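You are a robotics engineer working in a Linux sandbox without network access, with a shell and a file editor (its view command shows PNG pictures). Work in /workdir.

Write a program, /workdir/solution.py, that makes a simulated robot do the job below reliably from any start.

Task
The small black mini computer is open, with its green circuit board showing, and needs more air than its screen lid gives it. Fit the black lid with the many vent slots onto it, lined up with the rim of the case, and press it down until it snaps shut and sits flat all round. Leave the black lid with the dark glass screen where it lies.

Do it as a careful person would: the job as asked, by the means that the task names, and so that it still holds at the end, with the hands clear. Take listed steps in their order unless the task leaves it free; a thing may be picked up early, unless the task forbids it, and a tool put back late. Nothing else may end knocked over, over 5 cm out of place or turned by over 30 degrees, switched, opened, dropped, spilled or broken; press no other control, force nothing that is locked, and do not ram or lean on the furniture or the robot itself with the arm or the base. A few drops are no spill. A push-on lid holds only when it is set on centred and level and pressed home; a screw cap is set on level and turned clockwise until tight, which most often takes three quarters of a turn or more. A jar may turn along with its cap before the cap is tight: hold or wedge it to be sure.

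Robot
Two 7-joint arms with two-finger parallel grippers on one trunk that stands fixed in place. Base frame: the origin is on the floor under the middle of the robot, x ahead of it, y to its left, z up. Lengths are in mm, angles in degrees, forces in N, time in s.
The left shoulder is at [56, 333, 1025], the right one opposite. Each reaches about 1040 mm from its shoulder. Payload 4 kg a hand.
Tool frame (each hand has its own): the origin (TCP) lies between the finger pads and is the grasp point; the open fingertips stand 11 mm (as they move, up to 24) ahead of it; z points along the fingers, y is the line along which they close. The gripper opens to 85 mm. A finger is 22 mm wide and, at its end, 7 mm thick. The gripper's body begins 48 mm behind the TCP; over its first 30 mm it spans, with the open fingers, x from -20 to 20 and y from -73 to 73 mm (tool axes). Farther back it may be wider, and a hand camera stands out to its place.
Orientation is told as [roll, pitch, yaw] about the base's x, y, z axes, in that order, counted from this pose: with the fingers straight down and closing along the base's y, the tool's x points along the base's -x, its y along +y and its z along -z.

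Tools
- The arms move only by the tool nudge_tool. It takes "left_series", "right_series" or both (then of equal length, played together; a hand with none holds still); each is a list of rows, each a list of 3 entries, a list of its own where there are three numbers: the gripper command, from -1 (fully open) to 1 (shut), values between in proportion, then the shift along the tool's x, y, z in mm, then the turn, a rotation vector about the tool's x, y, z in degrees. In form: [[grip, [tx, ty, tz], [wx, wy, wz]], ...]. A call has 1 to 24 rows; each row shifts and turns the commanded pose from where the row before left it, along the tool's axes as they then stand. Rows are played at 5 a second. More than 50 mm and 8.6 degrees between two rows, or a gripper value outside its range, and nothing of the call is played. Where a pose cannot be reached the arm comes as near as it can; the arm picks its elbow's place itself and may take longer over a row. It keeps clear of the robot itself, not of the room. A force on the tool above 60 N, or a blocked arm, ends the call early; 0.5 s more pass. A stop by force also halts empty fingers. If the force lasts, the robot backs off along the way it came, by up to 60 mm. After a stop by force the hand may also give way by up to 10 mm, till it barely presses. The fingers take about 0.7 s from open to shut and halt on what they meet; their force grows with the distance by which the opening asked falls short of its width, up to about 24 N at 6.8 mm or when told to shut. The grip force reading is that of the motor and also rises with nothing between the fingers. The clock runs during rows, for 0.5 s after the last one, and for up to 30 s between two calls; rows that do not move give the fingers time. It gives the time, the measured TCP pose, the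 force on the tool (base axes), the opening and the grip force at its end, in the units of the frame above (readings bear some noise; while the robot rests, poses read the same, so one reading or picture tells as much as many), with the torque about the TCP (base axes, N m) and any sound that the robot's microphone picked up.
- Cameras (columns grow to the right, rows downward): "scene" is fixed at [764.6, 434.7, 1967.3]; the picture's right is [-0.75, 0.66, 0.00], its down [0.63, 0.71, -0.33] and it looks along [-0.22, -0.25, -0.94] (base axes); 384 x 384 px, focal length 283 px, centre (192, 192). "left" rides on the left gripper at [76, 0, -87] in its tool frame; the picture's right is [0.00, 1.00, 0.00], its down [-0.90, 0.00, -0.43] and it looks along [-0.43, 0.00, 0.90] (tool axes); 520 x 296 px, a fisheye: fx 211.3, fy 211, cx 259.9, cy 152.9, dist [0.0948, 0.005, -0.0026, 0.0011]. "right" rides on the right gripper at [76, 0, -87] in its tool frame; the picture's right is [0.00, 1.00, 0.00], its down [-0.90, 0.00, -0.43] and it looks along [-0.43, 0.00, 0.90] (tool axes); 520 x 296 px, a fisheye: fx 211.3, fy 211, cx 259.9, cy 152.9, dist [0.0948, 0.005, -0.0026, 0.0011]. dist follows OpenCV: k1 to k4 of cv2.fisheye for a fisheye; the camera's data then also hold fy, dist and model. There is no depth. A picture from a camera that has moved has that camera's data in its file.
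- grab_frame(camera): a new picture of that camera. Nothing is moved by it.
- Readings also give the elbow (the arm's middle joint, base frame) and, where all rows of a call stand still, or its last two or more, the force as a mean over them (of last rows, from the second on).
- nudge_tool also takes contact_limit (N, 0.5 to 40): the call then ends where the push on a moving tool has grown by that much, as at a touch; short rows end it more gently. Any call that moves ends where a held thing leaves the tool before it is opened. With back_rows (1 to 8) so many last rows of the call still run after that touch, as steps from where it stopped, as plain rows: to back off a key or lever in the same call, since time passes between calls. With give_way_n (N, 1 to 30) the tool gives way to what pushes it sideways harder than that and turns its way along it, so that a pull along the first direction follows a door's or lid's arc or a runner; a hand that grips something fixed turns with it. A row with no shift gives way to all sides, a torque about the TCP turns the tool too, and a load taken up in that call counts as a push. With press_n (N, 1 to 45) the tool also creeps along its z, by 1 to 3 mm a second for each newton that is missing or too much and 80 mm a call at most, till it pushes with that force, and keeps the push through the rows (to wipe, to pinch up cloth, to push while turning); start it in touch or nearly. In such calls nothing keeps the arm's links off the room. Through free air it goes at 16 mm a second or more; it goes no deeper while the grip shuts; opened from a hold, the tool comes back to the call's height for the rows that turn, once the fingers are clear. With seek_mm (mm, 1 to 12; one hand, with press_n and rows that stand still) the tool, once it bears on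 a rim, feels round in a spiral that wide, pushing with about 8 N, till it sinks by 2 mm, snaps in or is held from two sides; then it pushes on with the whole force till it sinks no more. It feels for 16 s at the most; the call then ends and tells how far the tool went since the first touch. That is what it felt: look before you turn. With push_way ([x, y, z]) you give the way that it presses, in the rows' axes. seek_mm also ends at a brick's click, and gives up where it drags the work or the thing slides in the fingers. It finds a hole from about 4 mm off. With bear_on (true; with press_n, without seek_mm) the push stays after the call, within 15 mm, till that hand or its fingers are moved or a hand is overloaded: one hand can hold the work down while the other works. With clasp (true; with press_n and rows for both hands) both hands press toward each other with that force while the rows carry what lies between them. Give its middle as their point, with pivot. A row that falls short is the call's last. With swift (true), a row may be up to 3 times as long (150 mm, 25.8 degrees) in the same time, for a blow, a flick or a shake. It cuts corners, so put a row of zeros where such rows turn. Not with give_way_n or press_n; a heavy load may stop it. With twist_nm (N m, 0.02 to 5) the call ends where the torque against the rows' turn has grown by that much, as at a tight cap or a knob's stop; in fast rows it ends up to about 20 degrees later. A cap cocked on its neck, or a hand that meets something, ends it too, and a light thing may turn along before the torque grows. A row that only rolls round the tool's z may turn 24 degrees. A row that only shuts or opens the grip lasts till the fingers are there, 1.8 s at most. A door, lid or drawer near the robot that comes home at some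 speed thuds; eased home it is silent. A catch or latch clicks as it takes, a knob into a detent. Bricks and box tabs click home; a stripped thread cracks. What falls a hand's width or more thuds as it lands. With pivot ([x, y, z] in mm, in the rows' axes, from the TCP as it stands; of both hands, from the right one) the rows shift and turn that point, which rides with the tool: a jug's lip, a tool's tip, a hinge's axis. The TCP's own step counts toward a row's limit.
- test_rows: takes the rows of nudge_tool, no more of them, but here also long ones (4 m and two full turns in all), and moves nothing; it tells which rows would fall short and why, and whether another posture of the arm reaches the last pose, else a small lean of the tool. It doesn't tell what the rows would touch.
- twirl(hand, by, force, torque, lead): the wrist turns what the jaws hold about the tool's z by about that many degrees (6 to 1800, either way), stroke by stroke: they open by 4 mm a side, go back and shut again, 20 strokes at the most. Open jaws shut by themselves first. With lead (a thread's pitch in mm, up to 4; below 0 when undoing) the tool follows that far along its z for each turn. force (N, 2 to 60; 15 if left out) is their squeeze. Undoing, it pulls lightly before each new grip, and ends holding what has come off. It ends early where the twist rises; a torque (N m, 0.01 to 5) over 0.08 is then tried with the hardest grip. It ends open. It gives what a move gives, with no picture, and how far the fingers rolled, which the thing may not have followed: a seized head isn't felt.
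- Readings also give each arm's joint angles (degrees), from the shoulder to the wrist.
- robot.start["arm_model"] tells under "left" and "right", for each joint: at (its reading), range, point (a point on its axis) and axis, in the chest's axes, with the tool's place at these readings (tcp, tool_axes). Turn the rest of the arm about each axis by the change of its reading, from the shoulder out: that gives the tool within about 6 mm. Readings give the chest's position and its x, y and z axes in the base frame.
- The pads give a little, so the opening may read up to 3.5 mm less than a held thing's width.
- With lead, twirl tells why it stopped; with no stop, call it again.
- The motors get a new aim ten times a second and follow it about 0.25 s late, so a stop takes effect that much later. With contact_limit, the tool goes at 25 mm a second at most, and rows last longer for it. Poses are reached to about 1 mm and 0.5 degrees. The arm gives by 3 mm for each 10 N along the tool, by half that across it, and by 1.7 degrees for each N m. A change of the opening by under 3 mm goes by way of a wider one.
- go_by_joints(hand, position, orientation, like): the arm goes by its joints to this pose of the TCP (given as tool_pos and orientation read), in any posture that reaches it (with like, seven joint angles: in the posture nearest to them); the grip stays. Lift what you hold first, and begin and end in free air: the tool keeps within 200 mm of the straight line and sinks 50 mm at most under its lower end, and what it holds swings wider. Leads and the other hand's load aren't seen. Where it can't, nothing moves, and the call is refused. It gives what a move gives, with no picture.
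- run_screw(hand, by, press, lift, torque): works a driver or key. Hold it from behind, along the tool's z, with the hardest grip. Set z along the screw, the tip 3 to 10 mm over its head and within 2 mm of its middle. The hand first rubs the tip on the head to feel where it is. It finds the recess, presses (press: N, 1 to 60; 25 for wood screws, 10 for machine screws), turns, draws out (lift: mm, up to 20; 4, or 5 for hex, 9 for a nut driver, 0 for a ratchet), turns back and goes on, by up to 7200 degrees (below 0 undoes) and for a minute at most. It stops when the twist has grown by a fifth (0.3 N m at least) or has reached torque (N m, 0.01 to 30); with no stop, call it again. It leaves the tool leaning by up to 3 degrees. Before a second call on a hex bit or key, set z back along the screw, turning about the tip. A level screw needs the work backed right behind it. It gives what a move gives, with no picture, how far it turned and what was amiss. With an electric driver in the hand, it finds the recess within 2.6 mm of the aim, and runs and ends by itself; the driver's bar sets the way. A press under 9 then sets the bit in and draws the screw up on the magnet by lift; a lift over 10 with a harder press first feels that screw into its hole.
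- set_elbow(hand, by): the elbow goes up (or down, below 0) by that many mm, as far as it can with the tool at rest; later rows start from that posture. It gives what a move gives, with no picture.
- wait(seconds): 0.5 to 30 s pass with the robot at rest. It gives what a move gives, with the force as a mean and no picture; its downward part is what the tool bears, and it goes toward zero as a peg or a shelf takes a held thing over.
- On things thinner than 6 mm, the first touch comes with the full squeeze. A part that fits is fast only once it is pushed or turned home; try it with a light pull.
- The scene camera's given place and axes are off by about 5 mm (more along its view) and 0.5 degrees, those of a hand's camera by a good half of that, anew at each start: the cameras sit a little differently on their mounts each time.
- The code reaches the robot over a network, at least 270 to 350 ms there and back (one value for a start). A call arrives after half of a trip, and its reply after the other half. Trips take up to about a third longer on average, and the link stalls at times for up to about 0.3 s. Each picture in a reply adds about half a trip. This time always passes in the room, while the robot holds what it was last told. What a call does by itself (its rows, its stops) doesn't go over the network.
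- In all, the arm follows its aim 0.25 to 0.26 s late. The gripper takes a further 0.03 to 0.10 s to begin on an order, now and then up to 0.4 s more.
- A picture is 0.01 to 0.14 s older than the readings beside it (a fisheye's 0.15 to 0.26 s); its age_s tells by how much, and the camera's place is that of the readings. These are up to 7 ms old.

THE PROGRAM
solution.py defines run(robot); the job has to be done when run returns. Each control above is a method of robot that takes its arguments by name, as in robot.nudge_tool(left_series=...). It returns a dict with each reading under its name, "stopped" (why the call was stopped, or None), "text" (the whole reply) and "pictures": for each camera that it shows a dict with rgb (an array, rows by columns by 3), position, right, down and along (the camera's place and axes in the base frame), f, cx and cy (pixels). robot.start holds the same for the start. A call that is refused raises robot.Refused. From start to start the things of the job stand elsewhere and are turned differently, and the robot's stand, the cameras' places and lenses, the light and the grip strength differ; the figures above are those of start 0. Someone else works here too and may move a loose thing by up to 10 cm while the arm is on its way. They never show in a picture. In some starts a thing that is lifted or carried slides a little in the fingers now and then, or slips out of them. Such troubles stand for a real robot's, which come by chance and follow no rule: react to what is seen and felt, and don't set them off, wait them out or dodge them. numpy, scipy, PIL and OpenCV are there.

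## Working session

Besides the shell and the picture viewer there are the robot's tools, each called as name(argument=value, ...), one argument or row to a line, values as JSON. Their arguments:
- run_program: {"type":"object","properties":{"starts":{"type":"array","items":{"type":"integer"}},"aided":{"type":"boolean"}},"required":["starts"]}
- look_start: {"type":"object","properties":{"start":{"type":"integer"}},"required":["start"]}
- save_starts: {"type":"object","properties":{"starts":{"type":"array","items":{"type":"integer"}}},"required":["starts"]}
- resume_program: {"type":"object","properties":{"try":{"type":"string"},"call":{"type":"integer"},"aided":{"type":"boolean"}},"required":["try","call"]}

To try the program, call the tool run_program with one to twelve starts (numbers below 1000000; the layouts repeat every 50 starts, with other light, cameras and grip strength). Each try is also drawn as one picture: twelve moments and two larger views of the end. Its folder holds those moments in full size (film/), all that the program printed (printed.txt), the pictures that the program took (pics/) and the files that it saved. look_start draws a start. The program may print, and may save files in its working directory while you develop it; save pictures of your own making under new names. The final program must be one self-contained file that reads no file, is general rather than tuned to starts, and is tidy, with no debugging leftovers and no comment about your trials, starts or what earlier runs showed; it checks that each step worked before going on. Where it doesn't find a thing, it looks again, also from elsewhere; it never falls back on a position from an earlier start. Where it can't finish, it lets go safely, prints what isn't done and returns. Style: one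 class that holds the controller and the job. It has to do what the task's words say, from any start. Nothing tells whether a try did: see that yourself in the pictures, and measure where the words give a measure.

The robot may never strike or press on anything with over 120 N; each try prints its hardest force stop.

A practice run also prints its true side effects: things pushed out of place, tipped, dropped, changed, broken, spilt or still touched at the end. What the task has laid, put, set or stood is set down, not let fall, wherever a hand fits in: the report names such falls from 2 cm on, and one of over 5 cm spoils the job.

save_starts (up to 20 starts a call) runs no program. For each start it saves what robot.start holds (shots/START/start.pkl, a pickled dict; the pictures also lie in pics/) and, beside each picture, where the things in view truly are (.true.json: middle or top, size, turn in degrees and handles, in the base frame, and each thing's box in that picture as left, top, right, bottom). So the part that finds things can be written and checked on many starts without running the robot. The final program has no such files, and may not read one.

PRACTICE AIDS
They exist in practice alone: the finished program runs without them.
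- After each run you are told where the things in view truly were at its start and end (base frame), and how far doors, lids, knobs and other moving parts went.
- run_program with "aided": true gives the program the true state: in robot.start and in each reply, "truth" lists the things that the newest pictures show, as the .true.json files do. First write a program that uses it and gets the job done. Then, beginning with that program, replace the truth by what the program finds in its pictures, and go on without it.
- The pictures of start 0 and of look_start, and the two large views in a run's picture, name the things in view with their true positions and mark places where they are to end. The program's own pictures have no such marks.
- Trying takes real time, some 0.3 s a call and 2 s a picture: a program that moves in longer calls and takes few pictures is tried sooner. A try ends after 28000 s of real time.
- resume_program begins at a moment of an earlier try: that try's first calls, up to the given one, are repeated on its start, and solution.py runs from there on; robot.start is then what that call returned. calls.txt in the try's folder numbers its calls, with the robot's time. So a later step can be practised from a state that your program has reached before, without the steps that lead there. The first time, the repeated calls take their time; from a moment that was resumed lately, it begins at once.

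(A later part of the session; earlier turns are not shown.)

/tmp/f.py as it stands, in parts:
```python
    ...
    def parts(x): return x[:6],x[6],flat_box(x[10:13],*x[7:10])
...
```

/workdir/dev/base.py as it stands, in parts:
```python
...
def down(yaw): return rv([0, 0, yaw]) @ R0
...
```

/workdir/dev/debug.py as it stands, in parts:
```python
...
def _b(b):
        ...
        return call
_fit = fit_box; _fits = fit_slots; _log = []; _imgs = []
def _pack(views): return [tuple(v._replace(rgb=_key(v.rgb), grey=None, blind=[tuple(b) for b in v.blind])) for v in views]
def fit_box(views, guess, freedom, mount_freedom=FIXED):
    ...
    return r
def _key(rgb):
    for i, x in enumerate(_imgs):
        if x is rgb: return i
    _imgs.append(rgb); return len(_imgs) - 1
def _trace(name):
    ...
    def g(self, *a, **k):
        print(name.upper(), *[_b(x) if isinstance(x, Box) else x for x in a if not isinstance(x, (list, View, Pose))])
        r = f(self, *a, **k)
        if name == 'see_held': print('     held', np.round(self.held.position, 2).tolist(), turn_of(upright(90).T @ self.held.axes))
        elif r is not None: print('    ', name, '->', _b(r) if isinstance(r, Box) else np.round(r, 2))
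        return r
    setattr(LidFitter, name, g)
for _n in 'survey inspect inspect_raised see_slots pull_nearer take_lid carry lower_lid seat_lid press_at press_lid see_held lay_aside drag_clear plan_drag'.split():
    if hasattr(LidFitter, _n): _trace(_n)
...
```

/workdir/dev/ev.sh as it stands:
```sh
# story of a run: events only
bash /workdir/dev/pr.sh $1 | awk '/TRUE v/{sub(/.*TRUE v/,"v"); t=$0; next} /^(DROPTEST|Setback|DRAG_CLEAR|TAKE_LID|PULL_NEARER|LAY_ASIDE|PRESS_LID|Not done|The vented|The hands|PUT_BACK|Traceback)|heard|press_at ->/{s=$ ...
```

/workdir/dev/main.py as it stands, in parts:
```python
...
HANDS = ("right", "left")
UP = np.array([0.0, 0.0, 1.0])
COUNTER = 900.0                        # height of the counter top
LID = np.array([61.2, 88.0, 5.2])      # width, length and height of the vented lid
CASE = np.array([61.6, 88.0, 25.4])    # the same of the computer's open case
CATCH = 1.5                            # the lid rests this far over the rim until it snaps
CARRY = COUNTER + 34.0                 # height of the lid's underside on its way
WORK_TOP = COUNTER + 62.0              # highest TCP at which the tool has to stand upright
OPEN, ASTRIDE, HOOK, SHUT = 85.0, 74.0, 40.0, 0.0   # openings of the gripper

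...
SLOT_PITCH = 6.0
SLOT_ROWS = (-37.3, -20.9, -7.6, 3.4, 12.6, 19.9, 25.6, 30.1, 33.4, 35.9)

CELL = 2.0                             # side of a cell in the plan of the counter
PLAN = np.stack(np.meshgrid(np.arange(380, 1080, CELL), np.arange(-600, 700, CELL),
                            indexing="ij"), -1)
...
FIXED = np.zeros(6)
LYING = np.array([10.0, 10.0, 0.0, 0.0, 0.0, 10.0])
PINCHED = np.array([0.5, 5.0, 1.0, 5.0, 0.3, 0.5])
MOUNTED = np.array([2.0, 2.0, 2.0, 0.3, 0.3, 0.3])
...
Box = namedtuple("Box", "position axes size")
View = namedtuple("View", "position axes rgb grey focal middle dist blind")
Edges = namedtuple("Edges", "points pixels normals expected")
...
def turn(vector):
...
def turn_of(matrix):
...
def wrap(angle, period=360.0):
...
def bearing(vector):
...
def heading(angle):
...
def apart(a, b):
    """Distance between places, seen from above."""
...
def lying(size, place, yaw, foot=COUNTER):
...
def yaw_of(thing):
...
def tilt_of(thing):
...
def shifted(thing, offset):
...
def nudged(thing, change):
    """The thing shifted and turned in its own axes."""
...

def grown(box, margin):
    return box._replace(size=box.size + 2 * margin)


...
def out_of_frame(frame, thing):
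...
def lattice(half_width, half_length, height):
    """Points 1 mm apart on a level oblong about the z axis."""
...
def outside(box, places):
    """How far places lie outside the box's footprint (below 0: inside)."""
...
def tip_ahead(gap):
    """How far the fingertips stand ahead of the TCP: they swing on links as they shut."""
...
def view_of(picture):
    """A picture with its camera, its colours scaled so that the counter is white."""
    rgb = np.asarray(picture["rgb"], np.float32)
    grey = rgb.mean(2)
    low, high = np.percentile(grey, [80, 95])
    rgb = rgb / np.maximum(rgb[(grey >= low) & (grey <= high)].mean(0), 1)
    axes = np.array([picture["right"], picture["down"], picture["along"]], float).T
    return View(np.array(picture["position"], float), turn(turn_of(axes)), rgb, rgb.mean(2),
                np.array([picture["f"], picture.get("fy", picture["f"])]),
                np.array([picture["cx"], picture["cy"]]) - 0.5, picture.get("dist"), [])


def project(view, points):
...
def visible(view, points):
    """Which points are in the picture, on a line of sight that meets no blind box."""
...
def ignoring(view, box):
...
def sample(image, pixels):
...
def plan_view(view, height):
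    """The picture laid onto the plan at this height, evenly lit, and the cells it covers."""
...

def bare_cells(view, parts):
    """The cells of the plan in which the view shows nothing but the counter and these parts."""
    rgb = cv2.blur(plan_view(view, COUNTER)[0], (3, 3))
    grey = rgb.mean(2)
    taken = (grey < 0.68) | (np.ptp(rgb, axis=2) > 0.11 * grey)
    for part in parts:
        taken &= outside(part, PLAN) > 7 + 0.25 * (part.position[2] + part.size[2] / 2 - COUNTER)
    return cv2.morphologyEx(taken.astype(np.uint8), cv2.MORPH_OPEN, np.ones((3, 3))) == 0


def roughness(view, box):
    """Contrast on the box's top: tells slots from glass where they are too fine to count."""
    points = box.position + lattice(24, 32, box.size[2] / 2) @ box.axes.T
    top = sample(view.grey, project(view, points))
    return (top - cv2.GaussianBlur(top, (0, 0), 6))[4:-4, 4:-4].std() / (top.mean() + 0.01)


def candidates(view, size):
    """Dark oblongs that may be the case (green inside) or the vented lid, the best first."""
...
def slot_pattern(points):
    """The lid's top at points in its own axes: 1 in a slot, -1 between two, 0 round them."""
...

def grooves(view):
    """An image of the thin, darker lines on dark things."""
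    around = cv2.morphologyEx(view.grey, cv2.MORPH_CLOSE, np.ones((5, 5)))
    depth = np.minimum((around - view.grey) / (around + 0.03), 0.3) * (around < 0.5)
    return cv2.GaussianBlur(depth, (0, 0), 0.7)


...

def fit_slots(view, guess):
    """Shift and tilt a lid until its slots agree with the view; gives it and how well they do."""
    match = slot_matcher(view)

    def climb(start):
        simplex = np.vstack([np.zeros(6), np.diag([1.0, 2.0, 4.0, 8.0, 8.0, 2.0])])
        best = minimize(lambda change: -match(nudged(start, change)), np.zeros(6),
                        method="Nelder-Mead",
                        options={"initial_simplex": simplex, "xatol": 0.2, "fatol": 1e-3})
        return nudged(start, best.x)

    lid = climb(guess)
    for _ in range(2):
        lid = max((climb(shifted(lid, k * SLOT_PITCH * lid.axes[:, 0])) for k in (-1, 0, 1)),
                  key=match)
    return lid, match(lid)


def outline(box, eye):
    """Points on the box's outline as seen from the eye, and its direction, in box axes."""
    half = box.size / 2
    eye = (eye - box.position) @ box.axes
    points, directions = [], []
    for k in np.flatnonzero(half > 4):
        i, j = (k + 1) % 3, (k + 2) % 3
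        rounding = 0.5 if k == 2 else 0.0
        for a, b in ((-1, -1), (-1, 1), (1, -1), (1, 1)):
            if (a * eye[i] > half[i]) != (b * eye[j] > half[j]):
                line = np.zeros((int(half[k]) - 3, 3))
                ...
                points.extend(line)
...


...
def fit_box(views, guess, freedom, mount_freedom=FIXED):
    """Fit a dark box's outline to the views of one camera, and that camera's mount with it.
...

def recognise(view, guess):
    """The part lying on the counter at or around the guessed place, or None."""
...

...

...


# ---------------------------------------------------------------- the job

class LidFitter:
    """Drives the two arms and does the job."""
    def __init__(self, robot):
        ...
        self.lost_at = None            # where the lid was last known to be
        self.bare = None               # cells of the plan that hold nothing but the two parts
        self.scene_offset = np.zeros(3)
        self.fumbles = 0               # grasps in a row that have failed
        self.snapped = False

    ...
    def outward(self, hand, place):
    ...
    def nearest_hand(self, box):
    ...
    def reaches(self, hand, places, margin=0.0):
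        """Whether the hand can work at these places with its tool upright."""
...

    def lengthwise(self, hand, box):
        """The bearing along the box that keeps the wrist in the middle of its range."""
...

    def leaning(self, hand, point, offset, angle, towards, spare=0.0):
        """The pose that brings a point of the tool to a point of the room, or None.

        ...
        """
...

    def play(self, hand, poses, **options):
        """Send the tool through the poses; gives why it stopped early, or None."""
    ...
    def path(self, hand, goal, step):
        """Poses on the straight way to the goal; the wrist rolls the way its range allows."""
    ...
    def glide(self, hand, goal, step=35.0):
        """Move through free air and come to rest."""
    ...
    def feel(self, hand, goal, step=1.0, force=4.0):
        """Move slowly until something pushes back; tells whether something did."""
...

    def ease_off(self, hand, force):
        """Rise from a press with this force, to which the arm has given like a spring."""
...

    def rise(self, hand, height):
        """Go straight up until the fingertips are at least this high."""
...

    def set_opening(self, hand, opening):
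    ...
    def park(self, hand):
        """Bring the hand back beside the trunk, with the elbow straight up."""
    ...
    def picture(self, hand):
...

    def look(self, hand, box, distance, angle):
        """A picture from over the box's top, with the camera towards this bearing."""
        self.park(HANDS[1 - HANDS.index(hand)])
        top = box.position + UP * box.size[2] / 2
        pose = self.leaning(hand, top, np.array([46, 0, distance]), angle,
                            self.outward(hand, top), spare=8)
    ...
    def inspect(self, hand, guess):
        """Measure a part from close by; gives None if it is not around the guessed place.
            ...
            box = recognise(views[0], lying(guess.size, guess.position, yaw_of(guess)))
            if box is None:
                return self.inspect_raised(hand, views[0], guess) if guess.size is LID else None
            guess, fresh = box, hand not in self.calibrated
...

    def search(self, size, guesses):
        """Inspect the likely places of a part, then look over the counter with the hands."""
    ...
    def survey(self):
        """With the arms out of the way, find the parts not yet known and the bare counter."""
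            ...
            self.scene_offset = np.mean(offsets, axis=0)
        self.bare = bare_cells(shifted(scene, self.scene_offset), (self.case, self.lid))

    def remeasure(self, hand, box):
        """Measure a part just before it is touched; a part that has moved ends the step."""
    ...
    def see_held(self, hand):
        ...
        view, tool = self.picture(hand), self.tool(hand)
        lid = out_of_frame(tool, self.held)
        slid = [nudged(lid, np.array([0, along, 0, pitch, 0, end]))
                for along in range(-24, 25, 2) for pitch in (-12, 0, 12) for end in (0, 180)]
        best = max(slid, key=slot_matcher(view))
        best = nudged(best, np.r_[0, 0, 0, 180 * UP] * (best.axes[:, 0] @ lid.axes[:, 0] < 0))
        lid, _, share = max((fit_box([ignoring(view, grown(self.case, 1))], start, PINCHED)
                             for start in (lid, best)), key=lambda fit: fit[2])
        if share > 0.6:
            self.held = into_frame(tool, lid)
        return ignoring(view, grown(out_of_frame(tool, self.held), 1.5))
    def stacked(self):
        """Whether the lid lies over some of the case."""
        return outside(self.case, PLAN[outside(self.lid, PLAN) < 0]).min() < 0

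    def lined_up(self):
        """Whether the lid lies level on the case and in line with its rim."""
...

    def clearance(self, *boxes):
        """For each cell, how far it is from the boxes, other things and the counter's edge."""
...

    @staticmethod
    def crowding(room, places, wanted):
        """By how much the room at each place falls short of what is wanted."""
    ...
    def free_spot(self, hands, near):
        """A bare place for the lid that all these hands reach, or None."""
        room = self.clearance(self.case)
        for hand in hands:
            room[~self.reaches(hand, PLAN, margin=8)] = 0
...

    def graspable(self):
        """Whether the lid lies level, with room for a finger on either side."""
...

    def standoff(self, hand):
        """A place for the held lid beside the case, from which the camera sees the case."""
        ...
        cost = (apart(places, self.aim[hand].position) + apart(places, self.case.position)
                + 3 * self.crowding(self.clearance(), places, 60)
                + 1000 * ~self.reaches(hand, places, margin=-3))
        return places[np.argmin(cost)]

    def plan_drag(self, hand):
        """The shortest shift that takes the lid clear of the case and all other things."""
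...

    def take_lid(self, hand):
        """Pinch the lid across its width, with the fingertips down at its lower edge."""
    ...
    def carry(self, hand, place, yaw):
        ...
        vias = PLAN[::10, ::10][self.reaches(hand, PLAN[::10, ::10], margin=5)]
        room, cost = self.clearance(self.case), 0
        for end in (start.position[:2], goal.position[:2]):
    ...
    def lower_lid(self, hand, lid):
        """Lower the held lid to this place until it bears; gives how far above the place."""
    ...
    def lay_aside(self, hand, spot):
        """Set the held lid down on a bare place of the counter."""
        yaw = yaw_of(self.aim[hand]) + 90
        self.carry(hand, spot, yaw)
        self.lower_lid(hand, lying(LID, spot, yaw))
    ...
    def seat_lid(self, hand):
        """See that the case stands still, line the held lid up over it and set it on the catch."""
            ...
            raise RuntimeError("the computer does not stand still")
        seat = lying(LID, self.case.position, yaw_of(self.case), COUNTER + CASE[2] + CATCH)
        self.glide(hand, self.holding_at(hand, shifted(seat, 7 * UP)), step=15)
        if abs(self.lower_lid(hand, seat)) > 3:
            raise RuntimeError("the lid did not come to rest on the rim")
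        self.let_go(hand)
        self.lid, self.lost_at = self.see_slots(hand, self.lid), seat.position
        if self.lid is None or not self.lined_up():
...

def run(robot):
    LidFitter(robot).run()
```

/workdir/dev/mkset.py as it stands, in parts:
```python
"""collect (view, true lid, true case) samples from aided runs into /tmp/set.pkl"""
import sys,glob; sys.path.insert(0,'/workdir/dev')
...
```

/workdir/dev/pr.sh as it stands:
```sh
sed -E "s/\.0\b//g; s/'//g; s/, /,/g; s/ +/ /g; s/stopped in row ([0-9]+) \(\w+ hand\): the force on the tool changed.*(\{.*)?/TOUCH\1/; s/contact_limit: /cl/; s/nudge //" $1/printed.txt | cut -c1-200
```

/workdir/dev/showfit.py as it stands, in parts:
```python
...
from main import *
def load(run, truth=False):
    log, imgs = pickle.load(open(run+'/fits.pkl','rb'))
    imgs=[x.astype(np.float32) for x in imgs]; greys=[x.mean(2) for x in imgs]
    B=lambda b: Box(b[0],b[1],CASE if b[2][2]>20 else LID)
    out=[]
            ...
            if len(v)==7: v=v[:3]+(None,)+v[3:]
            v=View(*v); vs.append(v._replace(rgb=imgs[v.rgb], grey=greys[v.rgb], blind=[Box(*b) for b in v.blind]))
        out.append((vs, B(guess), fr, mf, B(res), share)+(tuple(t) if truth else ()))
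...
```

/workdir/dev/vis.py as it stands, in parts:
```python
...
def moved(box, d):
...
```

```bash
cd /workdir && cp dev/main.py dev/main_v2.py && cat > dev/edit.py <<'EOF'
s=open('/workdir/dev/main.py').read()
def rep(a,b,cnt=1):
    global s
    assert s.count(a)>=1, a
    s=s.replace(a,b) if cnt==0 else s.replace(a,b,cnt)
def between(a,b,new):
    global s
    i=s.index(a); j=s.index(b,i)
    s=s[:i]+new+s[j:]
def save():
    compile(s,'main','exec'); open('/workdir/dev/main.py','w').write(s)
EOF
python3 - <<'EOF'
import sys; sys.path.insert(0,'/workdir/dev')
from edit import *
rep("85.0, 74.0, 40.0, 0.0","85.0, 74.0, 26.0, 0.0")
rep('''CATCH = 1.5 ''','''RIM = COUNTER + CASE[2]                # height of the case's rim
CATCH = 1.5 ''')
between('def grooves(view)','def outline(box','''def dark_pattern(points):
    """Weights at points in the lid's own axes: above 0 on the lid, below 0 just round it."""
    beyond = outside(lying(LID, (0, 0), 0), points[..., :2])
    inside, border, ring = beyond < 0, np.abs(beyond + 2) < 2, np.abs(beyond - 2) < 2
    return np.float32(inside / inside.sum() + border / border.sum() - ring / ring.sum()) / 2


def slot_match(view, lid):
    """How well the slots of a supposed lid agree with the view, from 0 to 1.

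    A patch in which the counter shines through the slots counts too, but for less.
    """
    points = lattice(27, 36, LID[2] / 2)[1:, 1::2]
    pattern = slot_pattern(points)
    seen = sample(view.grooves, project(view, lid.position + points @ lid.axes.T))
    patches = ((seen - seen.mean()) * pattern).reshape(3, 18, 4, 9).mean((1, 3))
    return np.maximum(patches, -0.6 * patches).mean() / (seen.std() * pattern.std() + 0.002)


def darkness(view, points):
    """From 1 where points look black to -1 where they look bright; 0 where they are hidden."""
    return np.clip(4.8 - 10 * sample(view.grey, project(view, points)), -1, 1) * visible(view, points)


def find_level_lid(view, place):
    """The level lid, at any height around a place, whose slots and shape suit the view best."""
    planes, found = {}, []
    for foot in COUNTER + np.arange(-13, 33, 6.5):
        points = lattice(110, 110, foot + LID[2]) + place * (1 - UP)
        planes[foot] = np.dstack([sample(view.grooves, project(view, points)), darkness(view, points)])
    for yaw in range(0, 360, 3):
        points = lattice(54, 54, 0) @ turn(yaw * UP)
        pattern = np.dstack([slot_pattern(points) / 200, dark_pattern(points)])
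        for foot, plane in planes.items():
            _, score, _, cell = cv2.minMaxLoc(cv2.matchTemplate(plane, pattern, cv2.TM_CCORR))
            found.append((score, place[:2] + cell[::-1] - (110 - 54), yaw, foot))
    return lying(LID, *max(found, key=lambda entry: entry[0])[1:])


def locate_lid(view, place):
    """The lid around a place, however it lies, or None; needs no bright ground behind it."""
    points = lattice(35, 48, 0).reshape(-1, 3)[::3]
    weights = dark_pattern(points)

    def merit(lid):
        return slot_match(view, lid) + darkness(view, lid.position + points @ lid.axes.T) @ weights

    def climb(start):
        simplex = np.vstack([np.zeros(6), np.diag([1.0, 2.0, 4.0, 8.0, 8.0, 2.0])])
        return nudged(start, minimize(
            lambda change: -merit(nudged(start, change)), np.zeros(6), method="Nelder-Mead",
            options={"initial_simplex": simplex, "xatol": 0.3, "fatol": 1e-3}).x)

    level = find_level_lid(view, place)
    if merit(level) < 0.7:
        return None
    ray = level.position - view.position
    halfway = shifted(level, ray * (COUNTER + 16 - level.position[2]) / ray[2])
    tipped = [nudged(halfway, np.array([0, 0, 0, *tilt, 0]))
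              for tilt in ((18, 0), (-18, 0), (0, 24), (0, -24))]
    lid = climb(level)
    if slot_match(view, lid) < 0.6:
        lid = max(lid, *map(climb, tipped + [reversed_ends(box) for box in tipped]), key=merit)
    return max((climb(shifted(lid, k * SLOT_PITCH / 2 * lid.axes[:, 0])) for k in range(-2, 3)),
               key=merit)


''')
rep('''def grown(box''','''def reversed_ends(box):
    return box._replace(axes=box.axes @ turn(180 * UP))


def grown(box''')
rep("position axes rgb grey focal","position axes rgb grey grooves focal")
rep('''    """A picture with its camera, its colours scaled so that the counter is white."""''',
'''    """A picture with its camera, its colours scaled so that the counter is white.

    Its grooves are the thin, darker lines on dark things.
    """''')
rep('''    axes = np.array([picture["right"], picture["down"], picture["along"]], float).T
    return View(np.array(picture["position"], float), turn(turn_of(axes)), rgb, rgb.mean(2),
''','''    grey = rgb.mean(2)
    around = cv2.morphologyEx(grey, cv2.MORPH_CLOSE, np.ones((5, 5)))
    grooves = np.minimum((around - grey) / (around + 0.03), 0.3) * (around < 0.5)
    axes = np.array([picture["right"], picture["down"], picture["along"]], float).T
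    return View(np.array(picture["position"], float), turn(turn_of(axes)),
                rgb, grey, cv2.GaussianBlur(grooves, (0, 0), 0.7),
''')
between('def recognise(view','# ---------------------------------------------------------------- the job','''def vents(views, box):
    """How plainly the box shows the vent slots in the best of the views, either end first."""
    return max(slot_match(view, lid) for view in views for lid in (box, reversed_ends(box)))


def recognise(view, guess):
    """The part that lies on the counter at or around the guessed place, or None."""
    def confirmed(start):
        box, _, share = fit_box([view], start, LYING)
        if 0.4 < share < 0.95:
            box, _, share = fit_box([view], box, LYING)
        return box if share > (0.7 if box.size is CASE else 0.85) else None

    def likeness(box):
        return vents([view], box) if box.size is LID else -apart(box.position, guess.position)

    return confirmed(guess) or max(filter(None, map(confirmed, candidates(view, guess.size))),
                                   key=likeness, default=None)


''')
between('''            if box is None:
                return self.inspect_raised''','    def search(self','''            if box is None and guess.size is LID:
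                box = locate_lid(ignoring(views[0], grown(self.case, 1.5)), guess.position)
                return box and self.inspect_raised(hand, box)
            if box is None:
                return None
            guess, fresh = box, hand not in self.calibrated
            across, along = self.crosswise(hand, guess), self.lengthwise(hand, guess)
            side = np.copysign(90, along - outward)
            for angle in (outward - side, outward + side, along) if fresh else (along,):
                views.append(self.look(hand, guess, 55, angle))
            box, mount, share = fit_box(views, guess, LYING, MOUNTED if fresh else FIXED)
            if share > 0.65:
                slots = vents([nudged(view, mount) for view in views], box)
                if box.size is LID and slots < SLOTTED:
                    slots = vents([self.look(hand, box, 55, across, ahead=-15)], box)
                if (slots < SLOTTED) == (box.size is LID):
                    return None
                self.camera[hand] = nudged(self.camera[hand], mount)
                self.calibrated.add(hand)
                return box
        return None

    def inspect_raised(self, hand, guess):
        """Measure a lid that lies on or against something; gives None if it is not there."""
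        for angle, ahead in ((self.lengthwise(hand, guess), 46), (self.crosswise(hand, guess), 0)):
            view = ignoring(self.look(hand, guess, 55, angle, ahead), grown(self.case, 1.5))
            lid = locate_lid(view, guess.position)
            if lid and slot_match(view, lid) > SLOTTED:
                return lid
        return None

''')
rep('''30.1, 33.4, 35.9)
''','''30.1, 33.4, 35.9)
SLOTTED = 0.25                         # least agreement with them that marks the vented lid
''')
rep('''    def look(self, hand, box, distance, angle):
        """A picture from over the box's top, with the camera towards this bearing."""''',
'''    def look(self, hand, box, distance, angle, ahead=46.0):
        """A picture of the box from above, with the camera towards this bearing.

        Unless the box is put less far ahead of the fingers, its glossy walls stay out of sight.
        """''')
rep("np.array([46, 0, distance])","np.array([ahead, 0, distance])")
rep('''    def leaning(self''','''    def crosswise(self, hand, box):
        return self.lengthwise(hand, box._replace(axes=turn(90 * UP) @ box.axes))

    def leaning(self''')
between('''        lid = out_of_frame(tool, self.held)
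        slid''','''        if share > 0.6:
            self.held''','''        lid = out_of_frame(tool, self.held)
        slid = max((nudged(lid, np.array([0, along, 0, pitch, 0, 0]))
                    for along in range(-24, 25, 2) for pitch in (-12, 0, 12)),
                   key=lambda box: vents([view], box))
        lid, _, share = max((fit_box([ignoring(view, grown(self.case, 1))], start, PINCHED)
                             for start in (lid, slid)), key=lambda fit: fit[2])
''')
rep("PLAN[outside(self.lid, PLAN) < 0]).min() < 0","PLAN[outside(self.lid, PLAN) < 0]).min() < -1")
between('    def graspable(self','    def standoff','''    def hemmed_in(self, places, wanted):
        """By how much the room for a finger on either side falls short, with the lid there."""
        fingers = lattice(1, 1, 0).reshape(-1, 3) * [ASTRIDE / 2 + 3, 8, 0]
        fingers = places[..., None, :] + fingers @ turn(yaw_of(self.lid) * UP).T
        return self.crowding(self.clearance(self.case), fingers, wanted).max(-1)

    def graspable(self):
        """Whether the lid lies about level, on top of the case or with room beside it."""
        if self.lid.position[2] > RIM - 2:
            return tilt_of(self.lid) < 11
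        return tilt_of(self.lid) < 6 and not self.hemmed_in(self.lid.position, 8)

''')
between('    def plan_drag(self','    def take_lid(self','''    def hook_pose(self, hand, box, edge, side, push):
        """The pose with two fingertips just behind this edge of the part, or None.

        The fingers slant away from the arm as much as the whole push needs.
        """
        far_side = abs(wrap(side - self.outward(hand, edge))) < 90
        angle = side if far_side else side + 180
        gain = apart(edge + push, self.shoulder[hand]) - apart(edge, self.shoulder[hand])
        pose = self.leaning(hand, edge, np.array([-11, 0, tip_ahead(HOOK)]), angle, angle,
                            spare=22 + max(gain, 0))
        if pose is None:
            return None
        lean, depth = np.radians(tilt_of(pose)), box.position[2] + box.size[2] / 2 - edge[2]
        back = depth * np.tan(lean) if far_side else 22 * np.cos(lean)
        return shifted(pose, back * heading(side))

    def plan_slide(self, hand, box, shortfall):
        """Choose the side to push a part from, and the push; shortfall rates where it may end.

        Gives the tool's pose at first touch, the direction in which that side faces, and the push.
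        """
        room = self.clearance(*[part for part in (self.case, self.lid)
                                if part.size is not box.size and not self.snapped])
        footprint = PLAN[outside(box, PLAN) < 0][::7]
        plans = []
        for k, sign in ((0, -1), (0, 1), (1, -1), (1, 1)):
            side = bearing(sign * box.axes[:, k])
            edge = box.position + sign * box.axes[:, k] * box.size[k] / 2
            edge[2] -= abs(box.axes[2, 1 - k]) * box.size[1 - k] / 2 + 1.3
            high = edge[2] > RIM - 3
            edge[2] = max(edge[2], (RIM if high else COUNTER) + 1.3)
            fingers = edge + (lattice(1, 1, 0).reshape(-1, 3) * [11, 19, 0] + [18, 0, 0]) @ turn(side * UP).T
            for slant in range(-20, 21, 5):
                lengths = np.arange(0.0, 260.0, 4.0)
                pushes = -lengths[:, None] * heading(side + slant)
                rubbing = self.crowding(self.clearance() if high else room,
                                        fingers + pushes[:, None], 10).max(1)
                overlap = self.crowding(room, footprint + pushes[:, None, :2], 8)
                cost = (lengths + 0.3 * abs(slant) + 10 * shortfall(box.position + pushes)
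                        + 25 * np.maximum.accumulate(rubbing) + 8 * overlap.max(1)
                        + 2 * (np.maximum.accumulate(overlap.sum(1)) - overlap[0].sum()))[2:]
                push = pushes[2 + np.argmin(cost)]
                hook = self.hook_pose(hand, box, edge, side, push)
                if hook:
                    plans.append((cost.min() + tilt_of(hook), hook, heading(side), push))
        if not plans:
            raise LookupError("a part lies beyond the reach of the arms")
        return min(plans, key=lambda plan: plan[0] + 300 * sum(
            plan[2] @ side > 0.9 for side in self.barred))[1:]

    # ---- handling

    def slide(self, hand, box, shortfall):
        """Put two fingertips behind a part and push it over the counter; gives the push."""
        hook, away, push = self.plan_slide(hand, box, shortfall)
        behind = shifted(hook, (6 if tilt_of(box) < 1 else 9) * away)
        above = box.position[2] + np.abs(box.axes[2]) @ box.size / 2 + 16
        tips = behind.position[2] - tip_ahead(HOOK)
        self.opening[hand] = HOOK
        self.barred.append(away)
        self.glide(hand, shifted(behind, (max(above, CARRY) - tips) * UP), step=15)
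        if self.feel(hand, shifted(behind, 5 * UP), step=3) or self.feel(hand, behind):
            if self.aim[hand].position[2] > behind.position[2] + 2:
                raise RuntimeError("the fingers met something on their way behind a part")
            hook = shifted(hook, (self.aim[hand].position[2] - behind.position[2] + 0.5) * UP)
        blocked = self.feel(hand, shifted(hook, push), step=4, force=10)
        self.glide(hand, shifted(self.aim[hand], 4 * away + UP))
        self.rise(hand, max(above, CARRY))
        if blocked:
            raise RuntimeError("a part did not slide freely")
        return push

    def free_lid(self, hand):
        """Push the lid to where it lies flat, within reach and with room for the fingers."""
        before = self.remeasure(hand, self.lid)
        push = self.slide(hand, before, lambda places: (
            self.beyond_reach(hand, places) + self.hemmed_in(places, 16)))
        self.lid, self.lost_at = self.inspect(hand, shifted(before, push)), before.position
        if self.lid is None or apart(self.lid.position, before.position) < 3:
            raise RuntimeError("the lid did not follow the fingers")
        self.barred, self.fumbles = [], 0

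    def move_case(self, hand, shortfall):
        """Push the computer, open or shut, and keep count of how far it has been moved."""
        before = self.case if self.snapped else self.remeasure(hand, self.case)
        push = self.slide(hand, before, shortfall)
        if self.snapped:
            lid = self.inspect_raised(hand, shifted(self.lid, push))
            self.lid = lid or shifted(self.lid, push)
            self.case = lying(CASE, self.lid.position, yaw_of(self.lid))
        else:
            self.case = self.inspect(hand, shifted(before, push))
        self.displaced += self.case.position - before.position if self.case else push
        if self.case is None or apart(self.case.position, before.position) < 3:
            raise RuntimeError("the computer did not follow the fingers")
        self.barred = []

''')
rep('''    def lengthwise(self''','''    def beyond_reach(self, hand, places):
        return np.maximum(apart(places, self.shoulder[hand]) - self.upright_reach + 6, 0)

    def lengthwise(self''')
rep('''        self.fumbles = 0               # grasps in a row that have failed
        self.snapped = False''','''        self.displaced = np.zeros(3)   # how far the computer has been pushed
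        self.fumbles = 0               # grasps in a row that have failed
        self.barred = []               # sides from which a push has failed
        self.snapped = self.flat = False''')
rep("COUNTER + CASE[2] + CATCH)","RIM + CATCH)")
rep("if abs(self.lower_lid(hand, seat)) > 3:","if abs(self.lower_lid(hand, seat)) > 4.5:")
between('''        self.lid, self.lost_at = self.see_slots''','def run(robot):','''        self.lid, self.lost_at = self.inspect_raised(hand, self.lid), seat.position
        if self.lid is None or not self.lined_up():
            raise RuntimeError("the lid does not lie in line with the rim")

    def press_at(self, hand, along, force):
        """Press the lid this far along from its middle; gives its top's height under the press."""
        point = self.case.position + self.case.axes @ [0, along, CASE[2] / 2 + LID[2]]
        pose = self.leaning(hand, point, tip_ahead(SHUT) * UP, self.lengthwise(hand, self.case),
                            self.outward(hand, point))
        self.glide(hand, shifted(pose, 7 * UP), step=15)
        if not self.feel(hand, shifted(pose, -9 * UP)):
            raise RuntimeError("the fingertips did not find the lid")
        self.play(hand, [self.aim[hand]] * 8, press_n=force)
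        tool = self.tool(hand)
        # The arm has given like a spring, so it has to rise by more than the clearance wanted.
        self.glide(hand, shifted(tool, (8 + 0.8 * force) * UP), step=4)
        self.aim[hand] = self.tool(hand)
        return tool.position[2] - np.abs(tool.axes[2]) @ [11, 7, tip_ahead(SHUT)]

    def press_lid(self, hand):
        """Press the lid's middle until it snaps, then both ends, feeling whether they are down."""
        self.set_opening(hand, SHUT)
        for force in (22, 30, 38):
            if not self.snapped:
                self.press_at(hand, 0, force)
            if self.snapped:
                heights = [self.press_at(hand, along, force) for along in (-22, 22)]
                self.flat = max(heights) < RIM + LID[2] + 0.7 * CATCH
                if self.flat:
                    return
        raise RuntimeError("the lid did not go down all round")

    def fit_lid(self, hand):
        """With both parts within this hand's reach, put the lid on and press it shut."""
        if not self.stacked():
            self.remeasure(hand, self.case)
        self.remeasure(hand, self.lid)
        if not self.snapped and (self.pressed or not self.lined_up()):
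            self.take_lid(hand)
            self.pressed = False
            self.seat_lid(hand)
        self.pressed = True
        self.press_lid(hand)

    # ---- the whole job

    def advance(self):
        """Do the next step that the state of things calls for."""
        self.survey()
        picker, fitter = self.nearest_hand(self.lid), self.nearest_hand(self.case)
        able = [hand for hand in (fitter, picker)
                if self.reaches(hand, self.lid.position) and self.reaches(hand, self.case.position)]
        spot = self.free_spot(HANDS, (self.lid.position + self.case.position) / 2)
        puller = picker if spot is None else fitter
        if self.flat:
            home = self.case.position - self.displaced
            self.move_case(fitter, lambda places: np.maximum(apart(places, home) - 12, 0))
        elif self.snapped or (self.lined_up() and not self.pressed):
            self.fit_lid(fitter)
        elif self.fumbles > 1 or not (self.graspable() and self.reaches(picker, self.lid.position)):
            self.free_lid(picker)
        elif able:
            self.fit_lid(able[0])
        elif not self.reaches(puller, self.case.position) and not self.stacked():
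            self.move_case(puller, lambda places: self.beyond_reach(puller, places))
        else:
            self.remeasure(picker, self.lid)
            self.take_lid(picker)
            self.lay_aside(picker, spot)

    def get_clear(self):
        """Set the lid down if it is still held, and raise the fingers above the parts."""
        hand = min(HANDS, key=lambda hand: self.aim[hand].position[2])
        if self.held:
            self.rise(hand, CARRY)
            self.lay_aside(hand, self.free_spot([hand], self.aim[hand].position))
        self.rise(hand, CARRY + 16)

    def undone(self):
        """What is still to be done, in words, or None."""
        if not self.snapped:
            return "the vented lid is not snapped onto the computer"
        if not self.flat:
            return "the vented lid has snapped in but does not sit flat"
        if np.linalg.norm(self.displaced) > 35:
            return "the computer is shut but not back where it stood"
        return None

    def run(self):
        dead_ends = 0
        for _ in range(40):
            try:
                self.get_clear()
                self.advance()
            except (RuntimeError, LookupError, self.robot.Refused) as setback:
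                dead_ends += isinstance(setback, LookupError) or self.snapped
                print(f"Setback: {setback}.")
            if dead_ends > 2 or not self.undone():
                break
        try:
            self.get_clear()
            for hand in HANDS:
                self.park(hand)
        except (RuntimeError, self.robot.Refused) as setback:
            print(f"The hands could not be drawn back: {setback}.")
        print(f"Not done: {self.undone()}." if self.undone() else
              "The vented lid is snapped shut and sits flat on the computer.")


''')
between('    def ease_off(self','    def rise(self','')
rep("self.snapped = self.flat = False","self.pressed = self.snapped = self.flat = False")
rep('''        """Set the held lid down on a bare place of the counter."""
        yaw = yaw_of(self.aim[hand]) + 90
''','''        """Set the held lid down on a bare spot or, for want of one, where it was taken from."""
        yaw = yaw_of(self.aim[hand]) + 90
        if spot is None:
            spot, yaw = self.lid.position, yaw_of(self.lid)
''')
save()
EOF
sed -i 's/grey=None, blind/grey=None, grooves=None, blind/; s/_fits = fit_slots/_fits = locate_lid/; s/see_slots pull_nearer/free_lid move_case slide/; s/ drag_clear plan_drag//' dev/debug.py
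python3 - <<'EOF'
s=open('/workdir/dev/debug.py').read()
i=s.index('def fit_slots'); j=s.index('def _key')
s=s[:i]+'''def locate_lid(view, place):
    r = _fits(view, place); g = lying(LID, place, 0); m = slot_match(view, r) if r else 0
    print(f"     fit{len(_log)} locate {_b(r)} match {m:.2f}")
    _log.append((_pack([view]), tuple(g), None, None, tuple(r or g), m, dict(_truth)))
    return r
_vents = vents
def vents(views, box):
    r = _vents(views, box)
    if len(views) > 1: print('     vents', [round(float(_vents([v], box)), 2) for v in views])
    return r
'''+s[j:]
s=s.replace("if not isinstance(x, (list, View, Pose))]","if not isinstance(x, (list, View, Pose)) and not callable(x)]")
open('/workdir/dev/debug.py','w').write(s)
s=open('/workdir/dev/showfit.py').read()
s=s.replace("            v=View(*v); vs.append(v._replace(rgb=imgs[v.rgb], grey=greys[v.rgb],","            if len(v)==8: v=v[:3]+(None,)+v[3:]\n            v=View(*v); vs.append(v._replace(rgb=imgs[v.rgb], grey=greys[v.rgb], grooves=grs[v.rgb],")
s=s.replace("    B=lambda","    grs=[groove(g) for g in greys]\n    B=lambda")
s=s.replace("def load","""def groove(grey):
    around = cv2.morphologyEx(grey, cv2.MORPH_CLOSE, np.ones((5, 5)))
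    return cv2.GaussianBlur(np.minimum((around - grey) / (around + 0.03), 0.3) * (around < 0.5),(0,0),0.7)
def load""",1)
open('/workdir/dev/showfit.py','w').write(s)
EOF
sed -i 's/DRAG_CLEAR/FREE_LID|MOVE_CASE| slide ->/' dev/ev.sh
cat > dev/plantest.py <<'EOF'
"""offline: draw the planned pushes for logged fallen states"""
import sys,time; sys.path.insert(0,'/workdir/dev')
from showfit import *
np.set_printoptions(precision=0,suppress=True)
S=pickle.load(open('/tmp/set.pkl','rb')); ims=[]; done=set()
import json
class R: pass
for run,v,T,C in S:
    c=np.array(T['centre']); key=(run,tuple(np.round(c/40)))
    if key in done or v[0][2]-c[2]>175 or apart(c,np.array(C['centre']))>95: continue
    done.add(key)
    n=int(run.split('start')[1]); r=R(); r.start=pickle.load(open(f'/workdir/shots/{n}/start.pkl','rb'))
    f=LidFitter(r); f.case=lying(CASE,C['centre'],C['yaw'])
    v=View(*(v[:4]+(groove(v[3]),)+v[4:])); v=v._replace(blind=[grown(f.case,1.5)])
    t=time.time(); f.lid=locate_lid(v,c); t1=time.time()
    import glob
    p=sorted(glob.glob(run+'/pics/*_scene.png'))[1]
    pic=json.load(open(p[:-3]+'json')); pic['rgb']=cv2.imread(p)[...,::-1]
    sc=view_of(pic); f.bare=bare_cells(sc,candidates(sc,CASE)[:1]+candidates(sc,LID)[:1])
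    h=f.nearest_hand(f.lid)
    hook,away,push=f.plan_slide(h,f.lid,lambda p:f.beyond_reach(h,p)+f.hemmed_in(p,16))
    print(len(ims),n,c,T['tilt'],f.lid.position,round(tilt_of(f.lid)),'graspable',f.graspable(),'tip z',round(hook.position[2]-tip_ahead(HOOK)),'lean',round(tilt_of(hook)),push,round(t1-t,1),round(time.time()-t1,1))
    im=np.repeat((f.bare*155+100).astype(np.uint8)[...,None],3,2)
    im[outside(shifted(f.lid,push),PLAN)<0]=(255,200,200); im[outside(f.case,PLAN)<0]=(0,120,0); im[np.abs(outside(f.lid,PLAN))<2]=(255,0,0)
    tip=hook.position+hook.axes[:,2]*tip_ahead(HOOK)+9*away
    im[outside(Box(tip,turn(yaw_of(hook)*UP),np.array([22,40,1])),PLAN)<0]=(0,0,255)
    i,j=((f.case.position[:2]-PLAN[0,0])/2).astype(int); im=np.pad(im,((100,100),(100,100),(0,0)))
    ims.append(np.pad(im[i:i+200,j:j+200][::-1,::-1],((1,1),(1,1),(0,0))))
while len(ims)%7: ims.append(ims[0]*0)
cv2.imwrite('/tmp/m.png',np.vstack([np.hstack(ims[i:i+7]) for i in range(0,len(ims),7)]))
EOF
python3 dev/plantest.py
```

```text
0 10 [675. 377. 915.] 25 [674. 376. 916.] 25 graspable False tip z 928 lean 0 [-36.  -3.  -0.] 4.5 1.5
1 19 [691. -65. 915.] 26 [691. -66. 916.] 24 graspable False tip z 904 lean 11 [-41. -38.  -0.] 4.2 1.5
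2 2 [692. 197. 915.] 26 [692. 197. 916.] 25 graspable False tip z 927 lean 0 [15. 33. -0.] 4.0 1.4
3 2 [702. 227. 902.] 0 [702. 227. 903.] 2 graspable True tip z 901 lean 0 [ 8. -1. -0.] 3.1 1.5
4 2 [663. 173. 927.] 5 [664. 173. 927.] 4 graspable True tip z 927 lean 0 [21. 61. -0.] 4.3 1.6
5 2 [693. 116. 922.] 26 [694. 115. 923.] 25 graspable False tip z 940 lean 0 [11. -5. -0.] 4.3 1.5
6 2 [682.  87. 915.] 25 [682.  87. 917.] 25 graspable False tip z 928 lean 0 [-12. -34.  -0.] 4.3 1.5
7 3 [721. 327. 915.] 26 [721. 327. 916.] 25 graspable False tip z 927 lean 4 [-15. -33.  -0.] 4.3 1.6
8 5 [715. 250. 917.] 18 [715. 249. 919.] 17 graspable False tip z 904 lean 7 [-6. -5. -0.] 4.2 1.5
9 5 [690. 190. 902.] 0 [691. 190. 903.] 1 graspable True tip z 902 lean 3 [-5. -6. -0.] 4.6 1.6
10 5 [643. 258. 928.] 0 [643. 258. 929.] 2 graspable True tip z 927 lean 0 [-73. -50.  -0.] 3.2 1.5
11 5 [679. 277. 927.] 5 [679. 277. 929.] 5 graspable True tip z 928 lean 0 [58. 49. -0.] 4.3 1.6
12 5 [706. 304. 919.] 22 [707. 304. 921.] 22 graspable False tip z 936 lean 0 [32. 24. -0.] 4.4 1.5
13 6 [610. -46. 915.] 25 [612. -49. 890.] 6 graspable False tip z 901 lean 0 [ 45. -16.  -0.] 4.7 1.6
14 6 [529.  16. 920.] 20 [528.  16. 922.] 20 graspable False tip z 903 lean 0 [43. 72. -0.] 4.7 1.5
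15 6 [526.  40. 916.] 26 [526.  39. 916.] 24 graspable False tip z 927 lean 0 [-17.  31.  -0.] 4.5 1.5
16 6 [540.  54. 915.] 25 [543.  51. 910.] 14 graspable False tip z 901 lean 0 [20. 48. -0.] 4.2 1.5
17 6 [548.  60. 915.] 26 [551.  57. 909.] 18 graspable False tip z 901 lean 0 [18. 40. -0.] 4.4 1.5
18 7 [736. 355. 915.] 25 [734. 357. 911.] 22 graspable False tip z 905 lean 10 [-37. -75.  -0.] 4.2 1.5
19 7 [713. 339. 915.] 26 [713. 339. 915.] 24 graspable False tip z 927 lean 0 [ 18. -21.  -0.] 4.2 1.6
20 7 [699. 333. 915.] 25 [700. 334. 917.] 25 graspable False tip z 929 lean 0 [ 12. -34.  -0.] 4.2 1.5
21 9 [585.   8. 928.] 0 [585.   8. 929.] 1 graspable True tip z 927 lean 0 [-31. -56.  -0.] 4.3 1.4
22 9 [586. 125. 928.] 0 [586. 125. 929.] 0 graspable True tip z 927 lean 0 [53. 94. -0.] 4.2 1.4
23 9 [586. 160. 928.] 0 [586. 160. 928.] 1 graspable True tip z 927 lean 0 [60. 85. -0.] 3.7 1.4
24 9 [586. 196. 928.] 0 [586. 196. 928.] 1 graspable True tip z 927 lean 0 [58. 81. -0.] 4.2 1.4
25 9 [586. 233. 928.] 5 [586. 233. 928.] 5 graspable True tip z 927 lean 0 [56. 78. -0.] 4.0 1.4
26 9 [575. 283. 916.] 26 [574. 283. 917.] 25 graspable False tip z 903 lean 0 [28. 49. -0.] 4.4 1.4
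27 9 [581. 289. 915.] 26 [580. 289. 918.] 26 graspable False tip z 903 lean 0 [27. 45. -0.] 4.5 1.4
28 9 [602. 300. 919.] 20 [602. 301. 920.] 22 graspable False tip z 933 lean 0 [16. 32. -0.] 4.3 1.5
```

View /tmp/m.png

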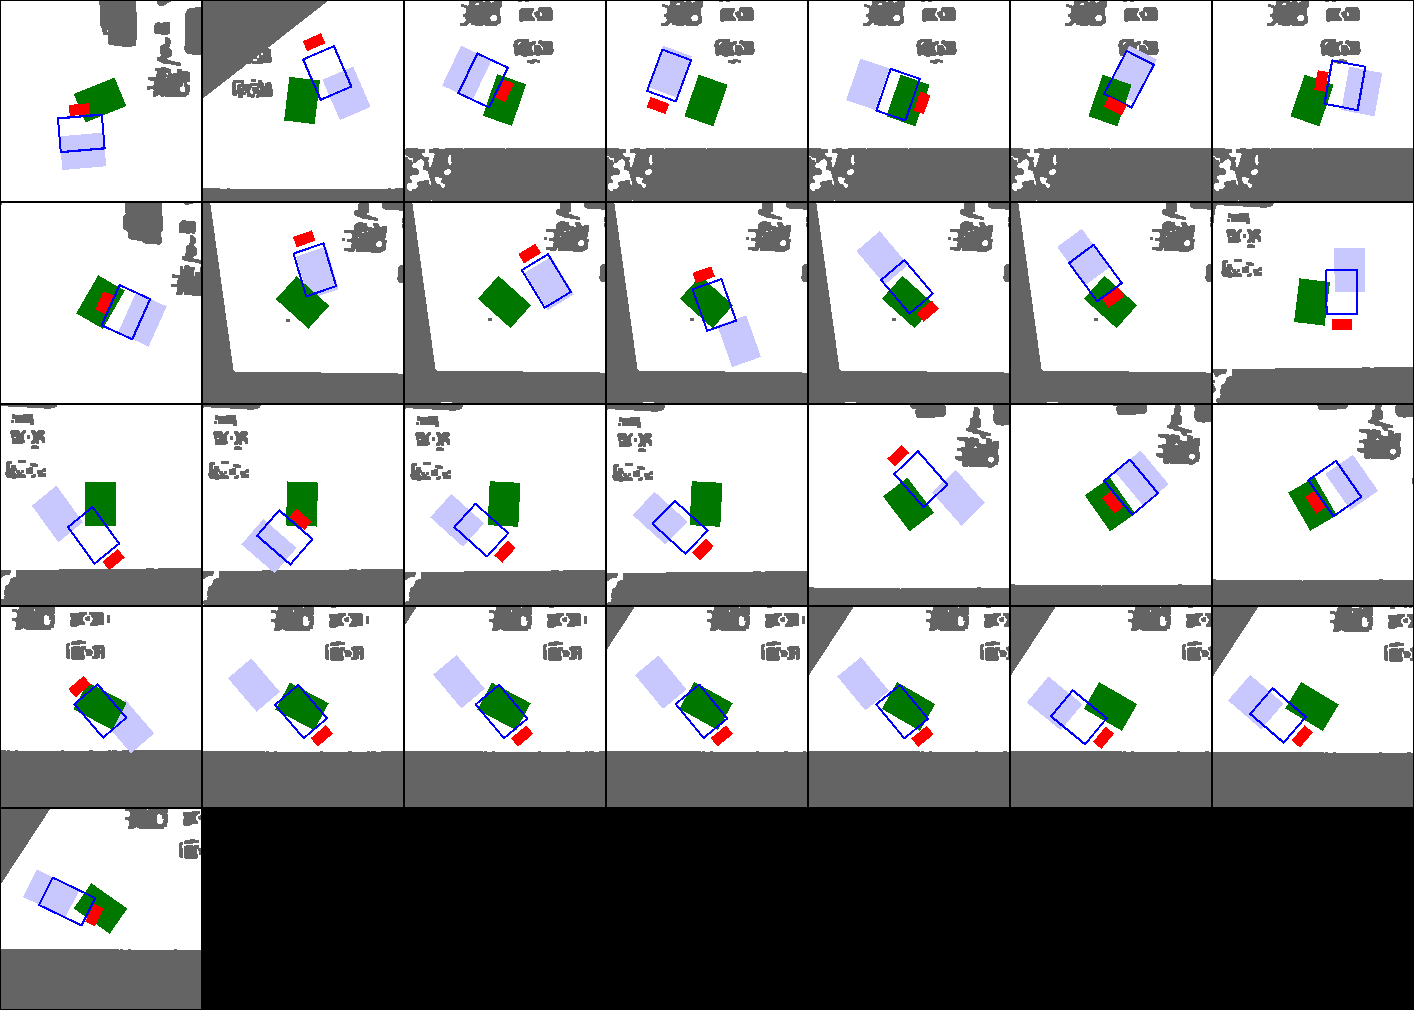

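```bash
cd /workdir && python3 - <<'EOF'
import sys; sys.path.insert(0,'/workdir/dev')
from edit import *
between('def bare_cells(','def roughness(','''def chart(view, parts):
    """For each cell of the plan, how far it is from other things and from the counter's edge."""
    rgb = cv2.blur(plan_view(view, COUNTER)[0], (3, 3))
    grey = rgb.mean(2)
    bare = (grey > 0.68) & (np.ptp(rgb, axis=2) < 0.11 * grey)
    outlines, _ = cv2.findContours(cv2.erode(np.uint8(bare), None), cv2.RETR_EXTERNAL,
                                   cv2.CHAIN_APPROX_SIMPLE)
    counter = cv2.fillConvexPoly(np.zeros(bare.shape, np.uint8),
                                 cv2.convexHull(max(outlines, key=cv2.contourArea)), 1)
    for part in parts:
        bare |= outside(part, PLAN) < 7 + (part.position[2] + part.size[2] / 2 - COUNTER) / 4
    bare = cv2.morphologyEx(bare | 1 - counter, cv2.MORPH_CLOSE, np.ones((3, 3)))
    return [cv2.distanceTransform(cells, cv2.DIST_L2, 5) * CELL for cells in (bare, counter)]


''')
rep('''        self.bare = None               # cells of the plan that hold nothing but the two parts
''','''        self.room = self.brink = None  # each cell's distance from other things and from the edge
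''')
rep("self.bare = bare_cells(shifted","self.room, self.brink = chart(shifted")
between('    def clearance(self','    @staticmethod','''    def clearance(self, box):
        """For each cell, how far it is from this box and from the things besides the parts."""
        return np.clip(outside(box, PLAN), 0, self.room)

''')
rep('''        room = self.clearance(self.case)
        for hand in hands:''','''        room = np.minimum(self.clearance(self.case), self.brink - 10)
        for hand in hands:''')
rep('''+ 3 * self.crowding(self.clearance(), places, 60)
''','''+ 2 * self.crowding(self.room, places, 60) + 4 * self.crowding(self.brink, places, 90)
''')
rep('''        room = self.clearance(*[part for part in (self.case, self.lid)
                                if part.size is not box.size and not self.snapped])
''','''        other = self.lid if box.size is CASE else self.case
        room = self.room if self.snapped else self.clearance(other)
''')
rep("self.clearance() if high else room","self.room if high else room")
rep('''                cost = (lengths + 0.3 * abs(slant) + 10 * shortfall(box.position + pushes)
                        + 25 * np.maximum.accumulate(rubbing) + 8 * overlap.max(1)
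''','''                ends = box.position + pushes
                cost = (lengths + 0.3 * abs(slant) + 10 * shortfall(ends)
                        + 10 * self.crowding(self.brink, ends, 75)
                        + 25 * np.maximum.accumulate(rubbing) + 20 * overlap.max(1)
''')
rep("room, cost = self.clearance(self.case), 0","room, cost = np.minimum(self.clearance(self.case), 2 * self.brink - 120), 0")
rep('''        return slot_match(view, lid) + darkness(view, lid.position + points @ lid.axes.T) @ weights
''','''        sunk = COUNTER - lid.position[2] + np.abs(lid.axes[2]) @ LID / 2
        return (slot_match(view, lid) + darkness(view, lid.position + points @ lid.axes.T) @ weights
                - 0.02 * max(sunk, 0))
''')
rep('''    if merit(level) < 0.7:
        return None
    ray = level.position - view.position
    halfway = shifted(level, ray * (COUNTER + 16 - level.position[2]) / ray[2])
''','''    ray = level.position - view.position
    halfway = shifted(level, ray * (COUNTER + 16 - level.position[2]) / ray[2])
    if max(merit(level), merit(halfway)) < 0.7:
        return None
''')
save()
EOF
sed -i 's/f.bare=bare_cells(/f.room,f.brink=chart(/; s/(f.bare\*155+100)/((f.room>0)*155+(f.brink>0)*100)/' dev/plantest.py; python3 dev/plantest.py | awk '$1==5||$1==8||$1==13||$1==15||$1==16||$1==17||$1==18||$1==21'; cat dev/main.py dev/drops.py dev/debug.py > solution.py
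```

```text
5 2 [693. 116. 922.] 26 [695. 115. 923.] 25 graspable False tip z 940 lean 0 [11. -5. -0.] 4.8 1.6
8 5 [715. 250. 917.] 18 [715. 249. 919.] 17 graspable False tip z 918 lean 0 [  1. -32.  -0.] 5.0 1.7
13 6 [610. -46. 915.] 25 [611. -44. 910.] 9 graspable False tip z 907 lean 0 [ 53. -19.  -0.] 4.5 1.6
15 6 [526.  40. 916.] 26 [527.  40. 920.] 26 graspable False tip z 904 lean 0 [21. 56. -0.] 4.4 1.6
16 6 [540.  54. 915.] 25 [539.  53. 916.] 24 graspable False tip z 927 lean 0 [-17.  32.  -0.] 4.8 1.6
17 6 [548.  60. 915.] 26 [547.  59. 912.] 22 graspable False tip z 901 lean 0 [21. 39. -0.] 4.7 1.6
18 7 [736. 355. 915.] 25 [737. 354. 916.] 24 graspable False tip z 905 lean 10 [-34. -68.  -0.] 4.4 1.6
21 9 [585.   8. 928.] 0 [585.   8. 929.] 1 graspable True tip z 928 lean 0 [53. 94. -0.] 4.6 1.7
```

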